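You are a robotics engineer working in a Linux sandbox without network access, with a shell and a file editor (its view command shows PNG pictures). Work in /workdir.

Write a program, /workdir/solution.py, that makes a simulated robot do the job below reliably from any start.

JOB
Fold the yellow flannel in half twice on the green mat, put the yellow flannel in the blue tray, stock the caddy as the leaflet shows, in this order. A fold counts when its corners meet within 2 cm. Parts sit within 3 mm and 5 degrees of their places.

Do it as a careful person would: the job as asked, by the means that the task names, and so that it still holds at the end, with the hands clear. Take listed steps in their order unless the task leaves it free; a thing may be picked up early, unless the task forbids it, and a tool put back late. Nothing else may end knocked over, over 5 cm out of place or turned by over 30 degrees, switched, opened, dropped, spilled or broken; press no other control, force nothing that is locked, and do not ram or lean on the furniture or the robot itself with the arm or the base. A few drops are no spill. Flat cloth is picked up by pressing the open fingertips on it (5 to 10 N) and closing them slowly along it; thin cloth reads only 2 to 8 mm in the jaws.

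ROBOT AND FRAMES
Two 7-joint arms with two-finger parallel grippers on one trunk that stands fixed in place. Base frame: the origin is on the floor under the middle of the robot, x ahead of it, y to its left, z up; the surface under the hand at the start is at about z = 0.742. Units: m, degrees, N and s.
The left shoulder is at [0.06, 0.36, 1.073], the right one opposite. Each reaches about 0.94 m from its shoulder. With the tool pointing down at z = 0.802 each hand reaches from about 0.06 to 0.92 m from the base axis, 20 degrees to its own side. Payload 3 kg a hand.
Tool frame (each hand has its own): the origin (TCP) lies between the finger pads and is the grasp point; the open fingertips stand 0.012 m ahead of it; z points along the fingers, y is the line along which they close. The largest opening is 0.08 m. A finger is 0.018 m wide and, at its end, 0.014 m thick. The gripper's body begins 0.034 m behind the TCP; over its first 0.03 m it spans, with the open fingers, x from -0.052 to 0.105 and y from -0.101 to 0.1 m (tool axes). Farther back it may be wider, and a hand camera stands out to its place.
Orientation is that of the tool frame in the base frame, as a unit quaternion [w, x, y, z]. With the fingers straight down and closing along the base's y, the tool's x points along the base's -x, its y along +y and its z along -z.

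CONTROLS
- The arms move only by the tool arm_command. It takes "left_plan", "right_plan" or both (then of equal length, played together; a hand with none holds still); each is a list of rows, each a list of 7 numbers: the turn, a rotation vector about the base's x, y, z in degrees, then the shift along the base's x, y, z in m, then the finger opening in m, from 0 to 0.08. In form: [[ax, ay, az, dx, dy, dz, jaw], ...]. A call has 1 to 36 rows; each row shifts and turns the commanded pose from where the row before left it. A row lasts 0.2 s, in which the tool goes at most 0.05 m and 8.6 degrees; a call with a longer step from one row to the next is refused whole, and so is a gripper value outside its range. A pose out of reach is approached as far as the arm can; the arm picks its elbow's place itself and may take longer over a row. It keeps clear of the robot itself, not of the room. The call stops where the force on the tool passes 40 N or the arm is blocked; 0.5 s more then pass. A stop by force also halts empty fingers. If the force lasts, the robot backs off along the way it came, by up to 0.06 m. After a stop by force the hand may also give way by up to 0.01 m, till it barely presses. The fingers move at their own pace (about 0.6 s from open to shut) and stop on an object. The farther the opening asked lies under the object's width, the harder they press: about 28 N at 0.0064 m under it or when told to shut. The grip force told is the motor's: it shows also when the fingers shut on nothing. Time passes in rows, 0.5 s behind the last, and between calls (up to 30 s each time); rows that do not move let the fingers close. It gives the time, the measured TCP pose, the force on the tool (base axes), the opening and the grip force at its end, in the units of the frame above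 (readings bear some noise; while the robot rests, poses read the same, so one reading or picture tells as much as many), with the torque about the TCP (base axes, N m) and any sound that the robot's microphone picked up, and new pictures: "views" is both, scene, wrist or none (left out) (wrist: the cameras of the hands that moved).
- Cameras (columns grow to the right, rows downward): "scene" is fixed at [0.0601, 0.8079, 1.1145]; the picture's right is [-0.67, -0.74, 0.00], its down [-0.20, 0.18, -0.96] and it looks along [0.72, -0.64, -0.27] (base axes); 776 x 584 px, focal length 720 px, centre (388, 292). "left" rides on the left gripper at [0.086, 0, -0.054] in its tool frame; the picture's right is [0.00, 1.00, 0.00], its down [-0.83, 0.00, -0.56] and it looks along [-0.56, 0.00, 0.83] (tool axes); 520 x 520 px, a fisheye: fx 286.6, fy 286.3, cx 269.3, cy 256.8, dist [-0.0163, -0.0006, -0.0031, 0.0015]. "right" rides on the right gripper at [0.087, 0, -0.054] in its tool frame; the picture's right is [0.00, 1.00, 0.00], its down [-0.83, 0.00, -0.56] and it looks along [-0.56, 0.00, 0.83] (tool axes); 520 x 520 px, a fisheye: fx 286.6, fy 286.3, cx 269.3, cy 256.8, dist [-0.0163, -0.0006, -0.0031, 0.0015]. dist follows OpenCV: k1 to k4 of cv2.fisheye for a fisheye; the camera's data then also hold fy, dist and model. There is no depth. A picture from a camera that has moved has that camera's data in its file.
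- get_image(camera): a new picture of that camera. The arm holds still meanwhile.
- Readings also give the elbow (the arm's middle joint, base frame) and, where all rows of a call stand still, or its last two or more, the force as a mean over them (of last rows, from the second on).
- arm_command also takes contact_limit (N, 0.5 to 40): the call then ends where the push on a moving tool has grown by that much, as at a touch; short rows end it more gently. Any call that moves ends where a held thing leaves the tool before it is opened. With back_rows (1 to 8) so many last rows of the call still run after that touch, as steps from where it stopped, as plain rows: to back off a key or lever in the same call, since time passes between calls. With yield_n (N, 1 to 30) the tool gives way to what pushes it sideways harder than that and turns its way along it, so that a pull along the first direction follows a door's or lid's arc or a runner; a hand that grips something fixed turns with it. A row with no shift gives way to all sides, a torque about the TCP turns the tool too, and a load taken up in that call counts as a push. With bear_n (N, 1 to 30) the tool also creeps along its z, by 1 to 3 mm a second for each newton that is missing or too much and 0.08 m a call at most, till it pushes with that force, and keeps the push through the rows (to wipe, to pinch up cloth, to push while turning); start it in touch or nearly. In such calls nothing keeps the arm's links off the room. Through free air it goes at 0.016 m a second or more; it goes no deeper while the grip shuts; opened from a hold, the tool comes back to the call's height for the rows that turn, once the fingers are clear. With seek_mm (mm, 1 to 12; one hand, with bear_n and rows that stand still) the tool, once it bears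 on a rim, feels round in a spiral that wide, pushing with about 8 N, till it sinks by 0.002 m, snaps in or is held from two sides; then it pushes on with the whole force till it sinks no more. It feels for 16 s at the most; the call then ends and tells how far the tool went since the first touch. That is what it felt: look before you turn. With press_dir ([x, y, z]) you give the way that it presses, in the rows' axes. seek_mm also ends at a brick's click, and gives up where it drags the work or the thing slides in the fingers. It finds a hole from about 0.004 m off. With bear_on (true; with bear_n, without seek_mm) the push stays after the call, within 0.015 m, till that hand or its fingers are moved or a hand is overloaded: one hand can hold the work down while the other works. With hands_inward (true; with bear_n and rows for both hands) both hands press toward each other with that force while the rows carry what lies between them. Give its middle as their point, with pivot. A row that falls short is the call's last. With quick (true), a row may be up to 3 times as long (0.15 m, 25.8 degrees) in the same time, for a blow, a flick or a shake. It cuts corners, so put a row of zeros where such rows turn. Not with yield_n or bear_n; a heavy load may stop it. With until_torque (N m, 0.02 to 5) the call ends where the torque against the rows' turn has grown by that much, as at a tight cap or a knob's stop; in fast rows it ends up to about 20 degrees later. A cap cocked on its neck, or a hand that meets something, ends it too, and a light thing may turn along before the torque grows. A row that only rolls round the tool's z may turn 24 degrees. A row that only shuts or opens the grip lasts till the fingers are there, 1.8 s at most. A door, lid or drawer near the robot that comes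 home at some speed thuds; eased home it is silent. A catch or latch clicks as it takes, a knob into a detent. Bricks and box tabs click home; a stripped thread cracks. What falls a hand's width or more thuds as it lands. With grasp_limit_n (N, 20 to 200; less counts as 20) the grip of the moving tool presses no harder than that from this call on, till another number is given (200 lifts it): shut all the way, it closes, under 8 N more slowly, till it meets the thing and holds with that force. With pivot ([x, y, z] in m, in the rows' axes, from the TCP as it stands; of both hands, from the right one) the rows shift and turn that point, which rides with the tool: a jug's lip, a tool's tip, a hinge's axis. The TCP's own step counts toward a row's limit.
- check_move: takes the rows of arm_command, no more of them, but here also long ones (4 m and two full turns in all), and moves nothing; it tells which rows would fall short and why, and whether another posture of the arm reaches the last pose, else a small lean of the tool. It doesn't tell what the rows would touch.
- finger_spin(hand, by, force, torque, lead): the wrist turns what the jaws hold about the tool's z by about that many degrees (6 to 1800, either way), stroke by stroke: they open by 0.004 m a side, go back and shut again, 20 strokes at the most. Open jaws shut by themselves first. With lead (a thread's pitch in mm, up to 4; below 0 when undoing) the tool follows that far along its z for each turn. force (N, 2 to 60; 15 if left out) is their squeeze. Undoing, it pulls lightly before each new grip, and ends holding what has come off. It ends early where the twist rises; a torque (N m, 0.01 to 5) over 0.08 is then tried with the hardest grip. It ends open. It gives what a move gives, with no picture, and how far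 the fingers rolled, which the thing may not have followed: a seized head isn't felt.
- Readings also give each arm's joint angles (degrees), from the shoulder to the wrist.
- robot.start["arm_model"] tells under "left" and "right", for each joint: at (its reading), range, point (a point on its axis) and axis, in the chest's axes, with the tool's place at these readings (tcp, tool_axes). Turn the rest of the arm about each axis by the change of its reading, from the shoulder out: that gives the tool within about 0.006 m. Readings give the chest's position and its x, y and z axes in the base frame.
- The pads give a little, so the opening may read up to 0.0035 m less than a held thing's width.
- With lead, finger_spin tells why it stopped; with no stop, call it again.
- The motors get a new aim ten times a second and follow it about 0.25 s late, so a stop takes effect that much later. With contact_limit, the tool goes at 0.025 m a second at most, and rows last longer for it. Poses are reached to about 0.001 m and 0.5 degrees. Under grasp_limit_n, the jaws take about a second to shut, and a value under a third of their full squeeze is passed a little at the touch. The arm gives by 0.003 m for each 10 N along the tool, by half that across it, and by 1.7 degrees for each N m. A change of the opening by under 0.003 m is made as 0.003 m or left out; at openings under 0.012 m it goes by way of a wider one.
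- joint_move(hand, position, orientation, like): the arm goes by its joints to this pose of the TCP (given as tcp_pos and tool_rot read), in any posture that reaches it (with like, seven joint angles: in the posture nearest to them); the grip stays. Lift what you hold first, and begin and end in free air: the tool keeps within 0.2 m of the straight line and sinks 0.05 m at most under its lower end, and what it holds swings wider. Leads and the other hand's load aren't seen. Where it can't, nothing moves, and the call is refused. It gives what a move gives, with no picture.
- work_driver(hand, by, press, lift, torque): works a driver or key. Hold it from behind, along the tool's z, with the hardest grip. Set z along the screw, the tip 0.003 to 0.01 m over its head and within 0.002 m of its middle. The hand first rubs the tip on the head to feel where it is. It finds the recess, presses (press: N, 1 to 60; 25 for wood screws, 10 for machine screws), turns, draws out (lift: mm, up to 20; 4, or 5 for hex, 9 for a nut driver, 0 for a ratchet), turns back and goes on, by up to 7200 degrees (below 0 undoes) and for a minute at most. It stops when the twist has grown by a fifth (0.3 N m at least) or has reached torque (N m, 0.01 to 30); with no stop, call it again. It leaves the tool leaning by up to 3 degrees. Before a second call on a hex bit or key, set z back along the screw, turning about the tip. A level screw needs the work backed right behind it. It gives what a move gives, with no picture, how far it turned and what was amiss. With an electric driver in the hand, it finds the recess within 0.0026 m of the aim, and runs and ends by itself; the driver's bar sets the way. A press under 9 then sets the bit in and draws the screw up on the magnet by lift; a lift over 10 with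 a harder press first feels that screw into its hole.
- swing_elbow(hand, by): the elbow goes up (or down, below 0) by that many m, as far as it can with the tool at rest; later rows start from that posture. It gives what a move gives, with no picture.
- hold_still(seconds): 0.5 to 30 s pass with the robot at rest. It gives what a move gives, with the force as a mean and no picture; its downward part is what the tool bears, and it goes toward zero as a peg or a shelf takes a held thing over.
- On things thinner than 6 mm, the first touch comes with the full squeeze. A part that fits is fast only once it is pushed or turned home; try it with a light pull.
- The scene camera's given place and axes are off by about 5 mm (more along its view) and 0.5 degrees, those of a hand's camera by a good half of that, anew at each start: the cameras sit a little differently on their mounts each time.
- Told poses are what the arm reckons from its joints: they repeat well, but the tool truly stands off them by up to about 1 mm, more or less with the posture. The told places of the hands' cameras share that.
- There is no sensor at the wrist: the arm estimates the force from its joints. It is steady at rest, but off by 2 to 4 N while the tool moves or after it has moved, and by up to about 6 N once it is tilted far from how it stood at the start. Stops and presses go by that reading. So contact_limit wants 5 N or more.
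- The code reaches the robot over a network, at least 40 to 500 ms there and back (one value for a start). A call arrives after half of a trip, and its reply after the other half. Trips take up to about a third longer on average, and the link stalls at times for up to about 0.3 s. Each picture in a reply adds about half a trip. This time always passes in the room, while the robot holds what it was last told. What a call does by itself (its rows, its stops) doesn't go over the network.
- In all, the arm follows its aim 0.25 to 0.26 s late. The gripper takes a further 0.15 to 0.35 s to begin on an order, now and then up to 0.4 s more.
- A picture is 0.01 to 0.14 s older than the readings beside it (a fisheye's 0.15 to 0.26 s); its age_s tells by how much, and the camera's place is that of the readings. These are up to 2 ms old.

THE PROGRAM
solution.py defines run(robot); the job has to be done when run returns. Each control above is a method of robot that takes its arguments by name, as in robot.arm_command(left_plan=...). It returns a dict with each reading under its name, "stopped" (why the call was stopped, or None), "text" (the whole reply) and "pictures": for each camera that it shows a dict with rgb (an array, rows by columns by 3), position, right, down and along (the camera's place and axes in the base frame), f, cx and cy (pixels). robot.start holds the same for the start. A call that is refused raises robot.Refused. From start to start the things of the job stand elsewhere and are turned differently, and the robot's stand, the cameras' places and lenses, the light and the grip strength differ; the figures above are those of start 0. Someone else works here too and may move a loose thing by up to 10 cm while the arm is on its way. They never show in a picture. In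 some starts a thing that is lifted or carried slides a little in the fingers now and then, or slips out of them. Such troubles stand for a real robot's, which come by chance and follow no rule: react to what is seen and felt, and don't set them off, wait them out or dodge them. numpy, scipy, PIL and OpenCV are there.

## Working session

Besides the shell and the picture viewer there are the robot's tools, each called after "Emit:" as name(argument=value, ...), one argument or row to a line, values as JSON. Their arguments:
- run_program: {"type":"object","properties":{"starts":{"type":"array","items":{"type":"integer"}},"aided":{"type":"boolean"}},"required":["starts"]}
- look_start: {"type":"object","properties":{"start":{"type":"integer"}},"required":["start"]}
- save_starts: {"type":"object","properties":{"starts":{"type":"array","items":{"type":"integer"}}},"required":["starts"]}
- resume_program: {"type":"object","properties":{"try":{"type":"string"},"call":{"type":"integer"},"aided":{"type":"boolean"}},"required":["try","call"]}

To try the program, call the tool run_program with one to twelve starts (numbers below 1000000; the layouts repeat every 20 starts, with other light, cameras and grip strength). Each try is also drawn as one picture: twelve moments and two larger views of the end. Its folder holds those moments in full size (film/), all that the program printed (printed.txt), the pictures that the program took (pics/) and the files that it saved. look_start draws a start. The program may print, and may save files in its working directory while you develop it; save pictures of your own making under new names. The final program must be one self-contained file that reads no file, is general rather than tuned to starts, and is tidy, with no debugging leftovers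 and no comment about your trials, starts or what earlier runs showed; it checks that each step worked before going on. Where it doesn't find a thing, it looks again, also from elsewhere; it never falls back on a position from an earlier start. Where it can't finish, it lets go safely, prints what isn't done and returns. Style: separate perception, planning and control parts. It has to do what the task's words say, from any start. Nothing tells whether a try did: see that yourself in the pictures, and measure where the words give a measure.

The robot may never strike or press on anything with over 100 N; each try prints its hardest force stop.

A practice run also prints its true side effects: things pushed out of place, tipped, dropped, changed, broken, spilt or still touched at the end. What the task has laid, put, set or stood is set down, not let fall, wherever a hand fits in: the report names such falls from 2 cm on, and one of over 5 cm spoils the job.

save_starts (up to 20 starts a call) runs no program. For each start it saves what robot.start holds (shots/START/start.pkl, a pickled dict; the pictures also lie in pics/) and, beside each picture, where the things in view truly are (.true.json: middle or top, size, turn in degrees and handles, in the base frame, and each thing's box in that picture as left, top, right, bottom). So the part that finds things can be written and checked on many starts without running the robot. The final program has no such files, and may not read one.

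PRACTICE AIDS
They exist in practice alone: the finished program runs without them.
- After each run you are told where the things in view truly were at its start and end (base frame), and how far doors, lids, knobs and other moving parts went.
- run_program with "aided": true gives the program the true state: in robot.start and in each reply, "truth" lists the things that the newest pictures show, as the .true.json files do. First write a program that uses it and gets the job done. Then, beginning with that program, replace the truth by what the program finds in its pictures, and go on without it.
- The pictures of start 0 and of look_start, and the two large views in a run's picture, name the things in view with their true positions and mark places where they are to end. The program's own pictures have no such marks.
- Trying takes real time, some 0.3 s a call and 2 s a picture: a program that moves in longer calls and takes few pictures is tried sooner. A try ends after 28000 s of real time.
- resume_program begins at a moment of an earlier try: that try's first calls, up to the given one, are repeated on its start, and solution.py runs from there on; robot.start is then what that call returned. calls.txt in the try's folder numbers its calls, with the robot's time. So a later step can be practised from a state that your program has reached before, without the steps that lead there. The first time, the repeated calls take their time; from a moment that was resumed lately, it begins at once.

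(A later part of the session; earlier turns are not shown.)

```bash
cd /workdir; cat src/d_cloth.py; cat src/z_run.py; cat harness.py
```

```text
# ======================================================================================
# Planning: grips on the flannel
# ======================================================================================

PINCH_JAW, PINCH_FORCE = 0.039, 9.0
CLOTH_WIDTH = 0.0008        # shut jaws that read more than this hold cloth
EDGE_INSET, SIDE_INSET = 0.011, 0.02    # where the outer fingertip stands from a corner's two edges
INWARD_YAW = {"left": -90.0, "right": 90.0}     # fingers closing along x, cameras on the outside


def pinch_pose(hand, spot, yaw, layers=1, least_tilt=0):
    """The pose with both fingertips on the cloth at spot, tipped about their line if reach asks for it, or None."""
    way = heading(yaw) * (1 if least_tilt or abs(wrap(yaw - bearing(hand, spot))) < 90 else -1)
    for tilt in range(least_tilt, 29, 2):
        sin, cos = np.sin(np.radians(tilt)), np.cos(np.radians(tilt))
        ahead = TIP_AHEAD * sin - (FINGER_HALF_WIDTH - 0.003) * cos * min(tilt / 6, 1)
        height = TIP_AHEAD * cos + (FINGER_HALF_WIDTH - 0.003) * sin
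        pose = Pose(at(spot - ahead * way, MAT_Z + 0.002 * layers + height), yaw, tilt * way)
        if stretch(hand, pose) < EASY_STRETCH + 0.004:
            break
    return pose if stretch(hand, pose) < FULL_STRETCH else None


def required(pose):
    if pose is None:
        raise Trouble("the flannel is out of reach")
    return pose


def yaws_about(yaw, spread=45):
    return [yaw + turn for turn in sorted(range(-spread, spread + 1, 15), key=abs)]


def nearest_pinch(hand, flannel, target, yaws, jaw, least_tilt=0):
    """The pinch nearest to target that has both fingertips on the cloth, or None; earlier yaws are preferred."""
    offsets = 0.002 * np.moveaxis(np.mgrid[-35:36, -35:36], 0, -1).reshape(-1, 2)
    spots, best = target + offsets, (np.inf, None)
    for rank, yaw in enumerate(yaws):
        span = (jaw / 2 + 0.004) * left_of(heading(yaw))
        room = np.min([flannel.inside_by(spots + share * span) for share in (-1, 0, 1)], axis=0)
        cost = np.linalg.norm(offsets, axis=1) + 10 * np.maximum(0.008 - room, 0) + 0.001 * rank
        pose = pinch_pose(hand, spots[np.argmin(cost)], yaw, 1, least_tilt)
        if pose is not None and cost.min() < best[0]:
            best = cost.min(), pose
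    return best[1]


def edge_pinch(hand, flannel, direction, jaw):
    """The pinch that raises a ridge along an edge of the clean corner that stands out this way, or None."""
    corner = flannel.outer_corner(direction)
    if corner is None:
        return None
    along, inward = (corner.ahead, corner.back) if hand == "left" else (corner.back, corner.ahead)
    turn = wrap(angle_of(along) - INWARD_YAW[hand])
    spot = corner.tip + SIDE_INSET * along + (EDGE_INSET + jaw / 2) * inward
    return pinch_pose(hand, spot, INWARD_YAW[hand] + turn) if abs(turn) < 70 else None


def trailing_corner_pinches(flannel, jaw):
    """Right-hand pinches at the corner nearest to the robot; the later ones lean away from the left arm."""
    tip = flannel.farthest(unit([-1, -0.1]))
    return [edge_pinch("right", flannel, [-1, -0.1], jaw), nearest_pinch("right", flannel, tip, yaws_about(45, 30), jaw),
            nearest_pinch("right", flannel, tip, [60, 75], jaw, 14), nearest_pinch("right", flannel, tip, [75, 90], jaw, 24)]


def crease_pinches(flannel, sheet):
    """Pinches at both ends of the open sheet's middle line."""
    pinches = {}
    for hand, way in (("left", 1), ("right", -1)):
        outward = way * heading(sheet.yaw + 90)
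        spot = sheet.middle + (flannel.reach(sheet.middle, outward) - 0.013) * outward
        pinches[hand] = required(pinch_pose(hand, spot, INWARD_YAW[hand] + sheet.yaw))
    return pinches


def abreast(centre, line, span, yaws, leans):
    """Poses for both hands, span apart along a level line from left to right, leaning alike as far as reach asks."""
    places = {hand: centre + at(way * span / 2 * line, 0) for hand, way in (("left", -1), ("right", 1))}
    tight = max(HANDS, key=lambda hand: stretch(hand, Pose(places[hand], yaws[hand], leans[hand])))
    away = heading(bearing(tight, places[tight]))
    for tilt in range(0, 41, 2):
        poses = {hand: Pose(places[hand], yaws[hand], leans[hand] + tilt * away) for hand in HANDS}
        if all(stretch(hand, pose) < EASY_STRETCH + 0.004 for hand, pose in poses.items()):
            break
    return poses


def quarter_turn(start, goal, span, leans):
    """Paths that lift hands standing one behind the other, leaning apart, and bring them side by side."""
    steps = []
    for share, height, turn in ((0, 0.06, 8), (0.15, 0.125, 30), (0.5, 0.19, 62), (1, 0.19, 90)):
        line = heading(-turn)
        own = {hand: lean * min(1, (90 - turn) / 60) * line for hand, lean in zip(HANDS, leans)}
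        steps.append(abreast(at(start + share * (goal - start), MAT_Z + height), line, span,
                             dict(left=-turn, right=180 - turn), own))
    return {hand: [step[hand] for step in steps] for hand in HANDS}


def way_into_tray(tray, corner):
    """The right hand's path from the folded flannel's closed corner: a run-up, so that this corner leads
    and no edge meets the rim flat on, then over the rim and round into the tray's far corner."""
    stations = [(-0.025, 0.17, 0.025, -90), (-0.02, 0.135, 0.052, -90), (-0.01, 0.05, 0.052, -90), (0.0, -0.01, 0.05, -85),
                (0.032, -0.06, 0.045, -65), (0.059, -0.075, 0.035, -50), (0.054, -0.07, 0.022, -50)]
    start = tray.local(corner)[1]
    if start > 0.24:
        stations.insert(0, (-0.025, start - 0.06, 0.02, -75))
    stations = [station for station in stations[:-2] if station[1] < start - 0.02] + stations[-2:]
    return [reaching("right", at(tray.place(along, across), MAT_Z + height), tray.yaw + yaw)
            for along, across, height, yaw in stations]



# ======================================================================================
# The job
# ======================================================================================

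def locate_mat(arms):
    """Find the mat and, by looking at it from several sides, how the hands' cameras sit."""
    for y, z in ((-0.08, 1.06), (-0.25, 1.1), (0.05, 1.1), (-0.12, 1.18)):
        arms.move(left=Pose(np.array([0.48, 0.44 + y, 1.03])), right=Pose(np.array([0.62, y, z])))
        views = {"right": [arms.look("right")], "left": []}
        mat = find_mat(views["right"][0])
        if mat is not None:
            break
    else:
        raise Trouble("the mat is nowhere to be seen")
    x, y = mat.middle
    for hand, place, yaw in (("right", (x - 0.05, y - 0.06, 0.92), 80), ("right", (x - 0.14, y - 0.12, 0.86), 0),
                             ("left", (0.62, y + 0.08, 1.05), 0), ("left", (x - 0.05, y + 0.10, 0.92), -90),
                             ("left", (x - 0.14, y + 0.12, 0.88), 0)):
        aside = {"right": Pose(np.array([0.55, y - 0.32, 0.98]))} if hand == "left" else {}
        arms.head_for(**{hand: reaching(hand, place, yaw)}, **aside)
        views[hand].append(arms.look(hand))
    arms.mounts, mat = calibrate(views, mat)
    return mat


def run(robot):
    """Do the job's steps in their order; a step that gives up has let go of what it held."""
    arms = Arms(robot)
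    to_do = ["folding the flannel twice and laying it in the tray", "stocking the caddy"]
    try:
        mat = locate_mat(arms)
        stocker = Stocker(arms, mat)
        stocker.clear_mat()
        Folder(arms, mat).fold_and_stow()
        to_do.pop(0)
        stocker.stock()
        to_do.pop(0)
    except Trouble as trouble:
        print(f"Giving up, as {trouble}.")
    for hand in HANDS:
        arms.park(hand)
    print("Not done: " + "; ".join(to_do) + "." if to_do else "The flannel lies folded in the tray and the caddy is stocked.")
"""Development wrapper: logs every call and keeps the flannel's views."""
import glob, time, builtins, traceback, numpy as np, cv2, types, sys, pickle, json
from PIL import Image
def log(*a):
    with open('log.txt','a') as f: builtins.print(*[np.round(x,4).tolist() if isinstance(x,(np.ndarray,float)) else x for x in a],file=f)
def build():
    return ''.join(open(f).read() for f in sorted(glob.glob('/workdir/src/*.py')))
def load():
    m=types.ModuleType('sol'); sys.modules['sol']=m; m.note=log
    src=build(); open('sol_used.py','w').write(src) if 'runs' in __import__('os').getcwd() else None
    import linecache; linecache.cache['sol.py']=(len(src),None,src.splitlines(True),'sol.py')
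    exec(compile(src,'sol.py','exec'),m.__dict__); return m
def thing(o,name):
    for t in o.get('truth') or []:
        if t['name']==name: return t
def roll(q):
    w,x,y,z=np.array(q)/np.linalg.norm(q); return round(float(np.degrees(2*(y*z+w*x))),2)
class Proxy:
    def __init__(s,r): s._r=r; s.start=r.start; s.Refused=r.Refused; s.n=0; s.last=r.start; s.read=r.start; s.pic=None
    def __getattr__(s,name):
        def f(**kw):
            t=time.time(); s.n+=1
            fr=[x.name for x in traceback.extract_stack() if x.filename=='sol.py' and x.name not in('play','run','<lambda>')]
            try: o=getattr(s._r,name)(**kw)
            except Exception as e: log(f'[{s.n}] {name} REFUSED',e,kw); raise
            s.last=o
            if 'left_tcp_pos' in o: s.read=o
            ex={k:v for k,v in kw.items() if not k.endswith('_plan')}
            for c,p in o.get('pictures',{}).items():
                Image.fromarray(p['rgb']).save(f'c{s.n:03d}_{c}.png')
                json.dump({**{k:(v.tolist() if hasattr(v,'tolist') else v) for k,v in p.items() if k!='rgb'},'truth':o.get('truth'),'pose':{k:v for k,v in getattr(s,'read',{}).items() if k.startswith(c+'_')}},open(f'c{s.n:03d}_{c}.json','w'))
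            fl=thing(o,'yellow flannel') if name=='get_image' else None
            log(f"[{s.n}] {'>'.join(fr[-3:])} t={o.get('clock','')} r={time.time()-t:.0f}",ex or '',('STOP '+o['stopped'][:90]) if o.get('stopped') else '',
                *[f"{h[0]}:{o[h+'_tcp_pos']} F{o[h+'_ft_force']} T{o[h+'_torque']} w{o[h+'_gripper_width']} g{o[h+'_gripper_force']} r{roll(o[h+'_tool_rot'])}" for h in('left','right') if h+'_plan' in kw and h+'_tcp_pos' in o],
                *( [fl['own_corners'],fl['lies_open']] if fl else []),*[v for k,v in o.items() if 'sound' in k or 'heard' in k])
            return o
        return f
def draw(m,f,truth,label):
    i=np.clip(f.plan.image,0,255).astype(np.uint8).copy(); P=lambda p: tuple(int(round(v)) for v in ((np.array(p[:2])-f.plan.low)/f.plan.step)[::-1])
    for p in f.outline[::3]: cv2.circle(i,P(p),0,(0,0,255),-1)
    for c in f.corners(): cv2.circle(i,P(c.tip),5,(255,255,255) if c.square else (0,0,0),1)
    i=i[::-1,::-1].copy(); H,W=i.shape[:2]
    if truth:
        for k,c in enumerate(truth['own_corners']):
            q=P(c); q=(W-1-q[0],H-1-q[1]); cv2.circle(i,q,3,(255,0,255),-1); cv2.putText(i,f'{k}z{int((c[2]-0.742)*1000)}',q,0,0.6,(255,255,255),1)
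    return i[90:-70,90:-130]
def setup(robot):
    m=load(); p=Proxy(robot); init=m.Flannel.__init__
    def wrapped(self,*a,**k):
        init(self,*a,**k); Image.fromarray(draw(m,self,thing(p.last,'yellow flannel'),'')).save(f'top{p.n:03d}.png')
    m.Flannel.__init__=wrapped
    return m,p
def run(robot,f=None):
    m,p=setup(robot)
    try: (f or (lambda m,p:m.run(p)))(m,p)
    except Exception as e:
        log(traceback.format_exc()); print('EXC',repr(e)[:200],'at call',p.n)
def variant(n):
    import os
    for k in range(n):
        try: os.mkdir(f'/workdir/v/lock{k}'); log('variant',k,time.strftime('%X')); return k
        except FileExistsError: pass
    return 0

def resumed(m,p,run):
    """Arms and Folder as they were in an earlier try, with its calibration."""
    import os
    from cam import loadpic
    A=m.Arms(p); cache=f'/workdir/runs/{run}/cal.pkl'
    if not os.path.exists(cache):
        views={h:[m.View(loadpic(f)) for f in sorted(glob.glob(f'/workdir/runs/{run}/c0*_{h}.png'))[:3]] for h in m.HANDS}
        mounts,mat=m.calibrate(views,m.find_mat(views['right'][0])); pickle.dump((mounts,mat.middle,mat.yaw),open(cache,'wb'))
    A.mounts,c,yaw=pickle.load(open(cache,'rb'))
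    return A,m.Folder(A,m.Rectangle(c,m.MAT_SIZE,yaw))

def whole(minutes,again=()):
    """The whole job; the flannel is given up after so many real minutes. At the starts in again it is once taken out of the tray."""
    def f(m,p):
        import os
        t0=time.time(); start=int(os.getcwd().split('start')[-1]) if 'start' in os.getcwd() else -1
        heap,fold,tray,stock=m.Folder.lay_from_heap,m.Folder.fold_and_stow,m.Folder.lay_in_tray,m.Stocker.stock; once=[start in again]
        def heap2(s,*a):
            if time.time()-t0>60*minutes: raise TimeoutError
            return heap(s,*a)
        def fold2(s):
            try: fold(s); log('STAGE cloth done',round((time.time()-t0)/60))
            except TimeoutError: log('STAGE cloth TIMEOUT')
        def tray2(s):
            tray(s)
            if once[0]: once[0]=False; raise m.Trouble('forced')
        def stock2(s): stock(s); log('STAGE caddy done',round((time.time()-t0)/60))
        m.Folder.lay_from_heap,m.Folder.fold_and_stow,m.Folder.lay_in_tray,m.Stocker.stock=heap2,fold2,tray2,stock2
        m.run(p)
    return f
```

```bash
cd /workdir; cat sm.py; python3 sm.py 062 '^(open|diagonal|side|pair|trouble|pinch|redo|thick|\[)' | cut -c1-1800
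```

```text
"""Compact summary of a batch: notes, stops and corner states."""
import sys,glob,re,numpy as np,ast
pat=sys.argv[2] if len(sys.argv)>2 else '.'
for d in sorted(glob.glob(f'runs/{sys.argv[1]}*')):
    out=[]; stage=''
    for l in open(d+'/log.txt'):
        l=l.strip()
        if l.startswith('['):
            n=l[1:l.index(']')]
            if 'STOP' in l: out.append(f"[{n} {l.split()[1]} {l[l.index('STOP'):][:48]}]")
            c=re.search(r'(\[\[.*\]\]) ([0-9.]+)',l)
            if c and stage:
                C=np.array(ast.literal_eval(c.group(1))); D=np.linalg.norm(C[:,None]-C,axis=2)
                if stage=='first':
                    o=np.argsort(C[:,1]); out.append(f'#{n} '+' '.join(str(np.round((C[a]-C[b])*1000).astype(int).tolist()) for a,b in(o[:2],o[2:])))
                else: out.append(f'#{n} {int(D.max()*1000)}mm '+str(np.round((C-C.mean(0))*1000).astype(int).tolist()).replace(' ',''))
                stage=''
        elif l.startswith('STAGE'): stage=l.split()[1]; out.append(stage.upper())
        elif re.match(r'(share|mat |tray |File|Traceback|[~^]|self\.|try|m\.|arms|aside|raise|return|sol\.|folder)',l): pass
        else: out.append(re.sub(r'(\d\.\d{3})\d+',r'\1',l)[:70])
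    print(d[9:],'|',' | '.join(o for o in out if re.search(pat,o)))
start141 | open 0.234 | diagonal 0.275 | side 0.272 | open 0.402 | diagonal 0.287 | side 0.186 | open 0.553 | pinch False | diagonal 0.321 | side 0.202 | open 0.406 | diagonal 0.256 | side 0.239 | open 0.747 | pair True 0.266 | open 0.880 | thick 0.031 5.1 2.09 | thick 0.09 3.8 1.1 | thick 0.014 5.3 1.31 | redo forced | open 0.270 | diagonal 0.248 | side 0.214 | open 0.696 | pair True 0.241 | open 0.853 | pinch False | redo the left hand gets no hold of the strip's lower layer | open 0.496 | pair True 0.276 | open 0.87 | redo the second fold's corners do not meet | open 0.267 | [465 stock_next>insert>lower STOP stopped in row 11 (left hand): the force on] | [483 stock_next>insert>lower STOP stopped in row 11 (left hand): the force on] | [501 stock_next>insert>lower STOP stopped in row 11 (left hand): the force on] | [513 carry>move>head_for STOP stopped in row 4 (left hand): the held thin] | [536 stock_next>insert>lower STOP stopped in row 11 (left hand): the force on] | [554 stock_next>insert>lower STOP stopped in row 11 (left hand): the force on] | [572 stock_next>insert>lower STOP stopped in row 11 (left hand): the force on]
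start142 | open 0.236 | diagonal 0.248 | side 0.203 | open 0.585 | pair True 0.148 | [72 carry>move>head_for STOP stopped in row 5 (right hand): the held thi] | trouble stopped in row 5 (right hand): the held thing left the tool; t | open 0.280 | diagonal 0.287 | side 0.220 | open 0.855 | pair True 0.274 | open 0.927 | thick 0.031 8.5 1.98 | thick 0.09 6.6 1.39 | thick 0.014 7.0 1.49 | [210 stock_next>draw_caddy_near>lower STOP stopped in row 4 (left hand): the force on ] | [232 stock_next>insert>lower STOP stopped in row 11 (left hand): the force on] | [260 stock_next>insert>lower STOP stopped in row 11 (left hand): the force on] | [278 stock_next>insert>lower STOP stopped in row 11 (left hand): the force on] | [296 stock_next>insert>lower STOP stopped in row 11 (left hand): the force on] | [308 carry>move>head_for STOP stopped in row 8 (left hand): the held thin] | [328 stock_next>insert>lower STOP stopped in row 11 (left hand): the force on] | [346 stock_next>insert>lower STOP stopped in row 17 (left hand): the force on]
start143 | [33 carry>move>head_for STOP stopped in row 6 (left hand): the held thin] | [48 stand_aside>set_down>lower STOP stopped in row 7 (left hand): the force on ] | open 0.218 | pinch False | diagonal 0.298 | side 0.105 | open 0.742 | pair True 0.210 | [116 carry>move>head_for STOP stopped in row 6 (right hand): the held thi] | trouble stopped in row 6 (right hand): the held thing left the tool; t | open 0.319 | diagonal 0.220 | side 0.225 | open 0.313 | diagonal 0.279 | side 0.220 | open 0.611 | pair False 0.221 | open 0.762 | pair True 0.248 | open 0.767 | pair True 0.238 | open 0.861 | pair True 0.278 | open 0.84 | thick 0.031 7.4 1.92 | thick 0.09 8.0 2.02 | thick 0.014 9.4 2.49 | [330 stand_aside>set_down>lower STOP stopped in row 7 (left hand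): the force on ] | [343 stand_aside>set_down>lower STOP stopped in row 7 (left hand): the force on ] | [356 stock_next>draw_caddy_near>lower STOP stopped in row 4 (left hand): the force on ] | [381 stock_next>insert>lower STOP stopped in row 11 (left hand): the force on] | [399 stock_next>insert>lower STOP stopped in row 11 (left hand): the force on] | [417 stock_next>insert>lower STOP stopped in row 11 (left hand): the force on] | [438 stock_next>insert>lower STOP stopped in row 11 (left hand): the force on] | [453 stock_next>insert>lower STOP stopped in row 11 (left hand): the force on] | [471 stock_next>insert>lower STOP stopped in row 13 (left hand): the force on]
start144 | open 0.214 | diagonal 0.255 | side 0.28 | open 0.526 | diagonal 0.362 | side 0.225 | open 0.461 | pinch False | diagonal 0.261 | side 0.266 | open 0.299 | diagonal 0.277 | side 0.214 | open 0.549 | [203 open_out>lay_again>pinch STOP stopped in row 7 (left hand): the held thin] | pinch False | trouble a pinch came up empty | open 0.518 | diagonal 0.288 | side 0.216 | open 0.492 | diagonal 0.265 | side 0.149 | open 0.622 | pair True 0.205 | open 0.751 | pair False 0.232 | open 0.693 | pair True 0.212 | open 0.891 | thick 0.031 7.4 1.43 | thick 0.09 8.0 1.63 | thick 0.014 7.1 2.37 | redo forced | open 0.276 | diagonal 0.269 | side 0.202 | open 0.657 | pair True 0.207 | [444 carry>move>head_for STOP stopped in row 6 (left hand): the held thin] | trouble stopped in row 6 (left hand): the held thing left the tool; th | open 0.375 | [467 stock_next>draw_caddy_near>lower STOP stopped in row 4 (left hand): the force on ] | [495 stock_next>insert>lower STOP stopped in row 11 (left hand): the force on] | [513 stock_next>insert>lower STOP stopped in row 11 (left hand): the force on] | [538 stock_next>insert>lower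 STOP stopped in row 11 (left hand): the force on] | [556 stock_next>insert>lower STOP stopped in row 11 (left hand): the force on] | [580 stock_next>insert>lower STOP stopped in row 11 (left hand): the force on] | [601 stock_next>insert>lower STOP stopped in row 13 (left hand): the force on]
start146 | [34 stand_aside>set_down>lower STOP stopped in row 7 (left hand): the force on ] | open 0.239 | diagonal 0.253 | side 0.219 | open 0.764 | pair True 0.255 | open 0.888 | pinch False | redo the left hand gets no hold of the strip's lower layer | open 0.497 | pair True 0.275 | open 0.861 | pinch False | redo the left hand gets no hold of the strip's lower layer | open 0.503 | pair False 0.284 | open 0.888 | pair True 0.275 | open 0.852 | thick 0.031 6.2 1.79 | thick 0.09 6.7 1.91 | thick 0.014 7.8 2.28 | [282 stock_next>insert>lower STOP stopped in row 11 (left hand): the force on] | [306 stock_next>insert>lower STOP stopped in row 11 (left hand): the force on] | [324 stock_next>insert>lower STOP stopped in row 11 (left hand): the force on] | [342 stock_next>insert>lower STOP stopped in row 11 (left hand): the force on] | [360 stock_next>insert>lower STOP stopped in row 11 (left hand): the force on] | [375 stock_next>insert>lower STOP stopped in row 11 (left hand): the force on]
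start147 | open 0.262 | diagonal 0.269 | side 0.196 | open 0.599 | pinch False | trouble a pinch came up empty | open 0.576 | diagonal 0.349 | side 0.211 | open 0.761 | pair True 0.264 | open 0.861 | pair True 0.276 | open 0.876 | pinch False | redo the left hand gets no hold of the strip's lower layer | open 0.498 | pair True 0.279 | open 0.839 | redo the right hand fell short of [ 0.777 -0.113  0.762] | open 0.476 | pair True 0.263 | open 0.839 | [239 fold_and_stow>fold_first>pinch STOP stopped in row 7 (right hand): the held thi] | redo the first fold's corners do not meet | open 0.446 | diagonal 0.323 | side 0.201 | open 0.741 | pair True 0.265 | open 0.837 | pair True 0.275 | open 0.836 | redo the right hand fell short of [ 0.776 -0.114  0.762] | open 0.490 | pair False 0.275 | open 0.489 | trouble the arms find no way | open 0.264 | diagonal 0.218 | side 0.243 | open 0.253 | diagonal 0.228 | side 0.237 | open 0.250 | [490 stand_aside>set_down>lower STOP stopped in row 6 (left hand): the force on ] | [515 stock_next>insert>lower STOP stopped in row 11 (left hand): the force on] | [533 stock_next>insert>lower STOP stopped in row 11 (left hand): the force on] | [551 stock_next>insert>lower STOP stopped in row 11 (left hand): the force on] | [572 stock_next>insert>lower STOP stopped in row 11 (left hand): the force on] | [590 stock_next>insert>lower STOP stopped in row 11 (left hand): the force on] | [605 stock_next>insert>lower STOP stopped in row 11 (left hand): the force on]
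start148 | open 0.203 | [50 lay_from_heap>take>pinch STOP stopped in row 7 (left hand): the held thin] | pinch False | diagonal 0.299 | side 0.232 | open 0.731 | pair True 0.258 | open 0.851 | thick 0.031 5.9 1.47 | thick 0.09 4.6 1.47 | thick 0.014 5.6 1.63 | [155 fold_and_stow>lay_in_tray>squeeze_corner STOP stopped in row 3 (right hand): the force on] | [178 stand_aside>set_down>lower STOP stopped in row 7 (left hand): the force on ] | [196 stock_next>insert>lower STOP stopped in row 11 (left hand): the force on] | [214 stock_next>insert>lower STOP stopped in row 11 (left hand): the force on] | [232 stock_next>insert>lower STOP stopped in row 11 (left hand): the force on] | [250 stock_next>insert>lower STOP stopped in row 11 (left hand): the force on] | [268 stock_next>insert>lower STOP stopped in row 11 (left hand): the force on] | [283 stock_next>insert>lower STOP stopped in row 11 (left hand): the force on]
start150 | open 0.284 | diagonal 0.289 | side 0.252 | open 0.603 | [77 lay_from_heap>take>pinch STOP stopped in row 2 (right hand): the force on] | diagonal 0.270 | [101 touch_down>move>head_for STOP stopped in row 11 (left hand): the force on] | trouble stopped in row 11 (left hand): the force on the tool passed it | open 0.265 | diagonal 0.335 | [126 carry>move>head_for STOP stopped in row 3 (left hand): the held thin] | trouble stopped in row 3 (left hand): the held thing left the tool; th | open 0.347 | [136 touch_down>move>head_for STOP stopped in row 11 (right hand): the force o] | trouble stopped in row 11 (right hand): the force on the tool passed i | open 0.341 | [148 touch_down>move>head_for STOP stopped in row 11 (right hand): the force o] | trouble stopped in row 11 (right hand): the force on the tool passed i | open 0.343 | [160 touch_down>move>head_for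 STOP stopped in row 11 (right hand): the force o] | trouble stopped in row 11 (right hand): the force on the tool passed i | open 0.344 | [172 touch_down>move>head_for STOP stopped in row 11 (right hand): the force o] | trouble stopped in row 11 (right hand): the force on the tool passed i | open 0.342 | [184 touch_down>move>head_for STOP stopped in row 11 (right hand): the force o] | trouble stopped in row 11 (right hand): the force on the tool passed i | open 0.343 | trouble the right hand fell short of [ 0.673 -0.335  0.766] | open 0.343 | [209 touch_down>move>head_for STOP stopped in row 11 (right hand): the force o] | trouble stopped in row 11 (right hand): the force on the tool passed i | open 0.343 | [221 touch_down>move>head_for STOP stopped in row 11 (right hand): the force o] | trouble stopped in row 11 (right hand): the force on the tool passed i | open 0.343 | trouble the right hand fell short of
start153 | [34 stand_aside>set_down>lower STOP stopped in row 7 (left hand): the force on ] | open 0.235 | diagonal 0.338 | [78 lay_from_heap>take>pinch STOP stopped in row 7 (right hand): the held thi] | pinch False | side 0.23 | open 0.768 | pair True 0.269 | open 0.870 | thick 0.031 6.4 1.0 | thick 0.09 6.7 1.05 | thick 0.014 4.8 1.72 | [189 stock_next>draw_caddy_near>lower STOP stopped in row 4 (left hand): the force on ] | [211 stock_next>insert>lower STOP stopped in row 11 (left hand): the force on] | [229 stock_next>insert>lower STOP stopped in row 11 (left hand): the force on] | [247 stock_next>insert>lower STOP stopped in row 11 (left hand): the force on] | [262 stock_next>insert>lower STOP stopped in row 11 (left hand): the force on] | [280 stock_next>insert>lower STOP stopped in row 11 (left hand): the force on] | [298 stock_next>insert>lower STOP stopped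 in row 11 (left hand): the force on]
start157 | [34 stand_aside>set_down>lower STOP stopped in row 7 (left hand): the force on ] | open 0.230 | diagonal 0.301 | side 0.219 | open 0.326 | diagonal 0.328 | side 0.227 | open 0.619 | pair True 0.263 | open 0.886 | pinch False | pinch False | pinch False | redo the right hand gets no hold of the strip's crease | open 0.480 | pair True 0.257 | open 0.842 | thick 0.031 5.1 1.57 | thick 0.09 4.4 0.77 | thick 0.014 5.5 1.17 | [282 stand_aside>set_down>lower STOP stopped in row 7 (left hand): the force on ] | [297 stock_next>insert>lower STOP stopped in row 11 (left hand): the force on] | [315 stock_next>insert>lower STOP stopped in row 11 (left hand): the force on] | [336 stock_next>insert>lower STOP stopped in row 11 (left hand): the force on] | [348 carry>move>head_for STOP stopped in row 4 (left hand): the held thin] | [363 stand_aside>set_down>lower STOP stopped in row 7 (left hand): the force on ] | [388 stock_next>insert>lower STOP stopped in row 11 (left hand): the force on] | [406 stock_next>insert>lower STOP stopped in row 11 (left hand): the force on] | [421 stock_next>insert>lower STOP stopped in row 11 (left hand): the force on]
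start158 | [34 stand_aside>set_down>lower STOP stopped in row 7 (left hand): the force on ] | open 0.256 | diagonal 0.322 | pinch False | side 0.226 | open 0.509 | diagonal 0.310 | side 0.236 | open 0.779 | pair True 0.262 | open 0.885 | pinch False | redo a pinch came up empty | open 0.841 | redo the second fold's corners do not meet | open 0.358 | diagonal 0.208 | trouble the arms find no way | open 0.274 | diagonal 0.305 | side 0.224 | open 0.523 | diagonal 0.352 | side 0.221 | open 0.791 | pair True 0.265 | open 0.877 | pair False 0.277 | open 0.878 | thick 0.031 4.6 2.25 | thick 0.09 4.0 0.72 | thick 0.014 5.2 1.41 | [416 fold_and_stow>lay_in_tray>squeeze_corner STOP stopped in row 8 (right hand): the force on] | redo the flannel does not lie folded in the tray | open 0.212 | trouble the flannel is not in view | open 0.197 | [471 touch_down>move>head_for STOP stopped in row 8 (right hand): the force on] | trouble stopped in row 8 (right hand): the force on the tool passed it | open 0.242 | [491 draw_caddy_near>take>lower STOP stopped in row 4 (left hand): the force on ] | [514 stock_next>insert>lower STOP stopped in row 11 (left hand): the force on] | [532 stock_next>insert>lower STOP stopped in row 11 (left hand): the force on] | [550 stock_next>insert>lower STOP stopped in row 11 (left hand): the force on] | [568 stock_next>insert>lower STOP stopped in row 11 (left hand): the force on] | [586 stock_next>insert>lower STOP stopped in row 11 (left hand): the force on] | [601 stock_next>insert>lower STOP stopped in row 11 (left hand): the force on]
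start159 | open 0.229 | diagonal 0.273 | trouble the arms find no way | open 0.413 | diagonal 0.310 | side 0.23 | open 0.645 | pair True 0.194 | open 0.722 | pair True 0.225 | open 0.876 | pinch False | redo the left hand gets no hold of the strip's lower layer | open 0.498 | pair True 0.272 | open 0.903 | [196 fold_second>take_open_edge>pinch STOP stopped in row 7 (left hand): the held thin] | pinch False | redo the left hand gets no hold of the strip's lower layer | open 0.498 | pair True 0.273 | open 0.872 | [220 fold_and_stow>fold_first>pinch STOP stopped in row 7 (left hand): the held thin] | pinch False | redo a pinch came up empty | open 0.835 | redo the first fold's corners do not meet | open 0.536 | pair True 0.279 | open 0.896 | thick 0.031 7.2 2.02 | thick 0.09 6.5 1.9 | thick 0.014 6.6 2.08 | [344 stock_next>draw_caddy_near>lower STOP stopped in row 4 (left hand): the force on ] | [366 stock_next>insert>lower STOP stopped in row 11 (left hand): the force on] | [384 stock_next>insert>lower STOP stopped in row 11 (left hand): the force on] | [405 stock_next>insert>lower STOP stopped in row 11 (left hand): the force on] | [423 stock_next>insert>lower STOP stopped in row 11 (left hand): the force on] | [441 stock_next>insert>lower STOP stopped in row 12 (left hand): the force on] | [466 stock_next>insert>lower STOP stopped in row 17 (left hand): the force on]
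```

```bash
cd /workdir; cat t_gap.py; python3 t_gap.py 062
```

```text
import glob,re,sys,numpy as np,json
for d in sorted(sum([glob.glob(f'runs/{r}*') for r in sys.argv[1:]],[])):
    C=None; st=''; out=[]
    for l in open(d+'/log.txt'):
        mm=re.search(r'(\[\[.*\]\]) ([\d.]+)\s*$',l)
        if l.startswith('[') and mm: C=np.array(json.loads(mm[1]))
        if l.startswith('STAGE'): st=l.split()[1]
        if l.startswith('box') and st in('second','tray') and C is not None:
            v=[float(x) for x in re.findall(r'-?[\d.]+',l)]; g=np.linalg.norm(C[:,None]-C[None],axis=-1).max()*1000
            o=np.argsort(C[:,2]); rel=((C-C.mean(0))[o,:2]*1000).round().astype(int).tolist()
            out.append(f"{st[:1]} {g:3.0f} box {v[0]*1000:.0f} {v[1]*1000:.0f} f{v[4]:.3f}"+(f' {rel}'.replace(' ','') if st=='second' else ''))
        if l.startswith('thick'): out.append(l.strip())
    if out: print(d[5:].replace('start',''),' | '.join(out))
062_141 s   9 box 172 166 f0.958[[-5,-1],[4,-1],[-2,3],[1,-1]] | thick 0.031 5.1 2.09 | thick 0.09 3.8 1.1 | thick 0.014 5.3 1.31 | t  13 box 169 164 f0.944 | t  13 box 172 190 f0.831 | s  19 box 180 163 f0.944[[-6,-5],[11,4],[-7,-1],[4,1]] | s  19 box 175 161 f0.955[[-6,-5],[11,4],[-7,-1],[4,1]]
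062_142 s   8 box 171 167 f0.953[[4,-2],[-4,-1],[-1,2],[0,2]] | thick 0.031 8.5 1.98 | thick 0.09 6.6 1.39 | thick 0.014 7.0 1.49 | t   8 box 165 163 f0.960
062_143 s  18 box 172 166 f0.975[[1,10],[3,-8],[-1,4],[-3,-5]] | thick 0.031 7.4 1.92 | thick 0.09 8.0 2.02 | thick 0.014 9.4 2.49 | t  17 box 168 170 f0.940
062_144 s  22 box 175 170 f0.946[[6,-4],[-2,-2],[-1,13],[-4,-7]] | thick 0.031 7.4 1.43 | thick 0.09 8.0 1.63 | thick 0.014 7.1 2.37 | t  18 box 165 167 f0.959 | t  18 box 167 180 f0.928 | t 285 box 198 298 f0.640
062_146 s  13 box 176 168 f0.926[[5,-1],[4,4],[-6,-1],[-4,-3]] | thick 0.031 6.2 1.79 | thick 0.09 6.7 1.91 | thick 0.014 7.8 2.28 | t  12 box 166 169 f0.944
062_148 s  10 box 169 166 f0.962[[1,-4],[-1,1],[1,5],[0,-3]] | thick 0.031 5.9 1.47 | thick 0.09 4.6 1.47 | thick 0.014 5.6 1.63 | t   9 box 165 164 f0.966
062_153 s  13 box 167 169 f0.956[[1,-5],[1,8],[0,1],[-2,-3]] | thick 0.031 6.4 1.0 | thick 0.09 6.7 1.05 | thick 0.014 4.8 1.72 | t  12 box 162 168 f0.957
062_157 s  16 box 171 168 f0.965[[-1,8],[6,-6],[-3,3],[-1,-6]] | thick 0.031 5.1 1.57 | thick 0.09 4.4 0.77 | thick 0.014 5.5 1.17 | t  16 box 170 167 f0.936
062_158 s 223 box 212 250 f0.707[[-29,-95],[-26,-107],[30,109],[26,93]] | s 223 box 209 246 f0.704[[-29,-95],[-26,-107],[30,109],[26,93]] | s 235 box 134 284 f0.721[[-6,126],[-13,62],[5,-108],[15,-80]] | s 399 box 305 300 f0.574[[68,-115],[-156,-116],[-48,74],[135,156]] | s  16 box 169 166 f0.963[[0,5],[-1,-5],[6,-6],[-6,5]] | thick 0.031 4.6 2.25 | thick 0.09 4.0 0.72 | thick 0.014 5.2 1.41 | t  65 box 160 164 f0.839 | t  65 box 166 173 f0.741 | t  47 box 180 138 f0.800 | t 137 box 163 203 f0.740
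062_159 s   9 box 165 168 f0.961[[5,2],[-1,-1],[-1,2],[-2,-2]] | thick 0.031 7.2 2.02 | thick 0.09 6.5 1.9 | thick 0.014 6.6 2.08 | t   8 box 164 165 f0.961
```

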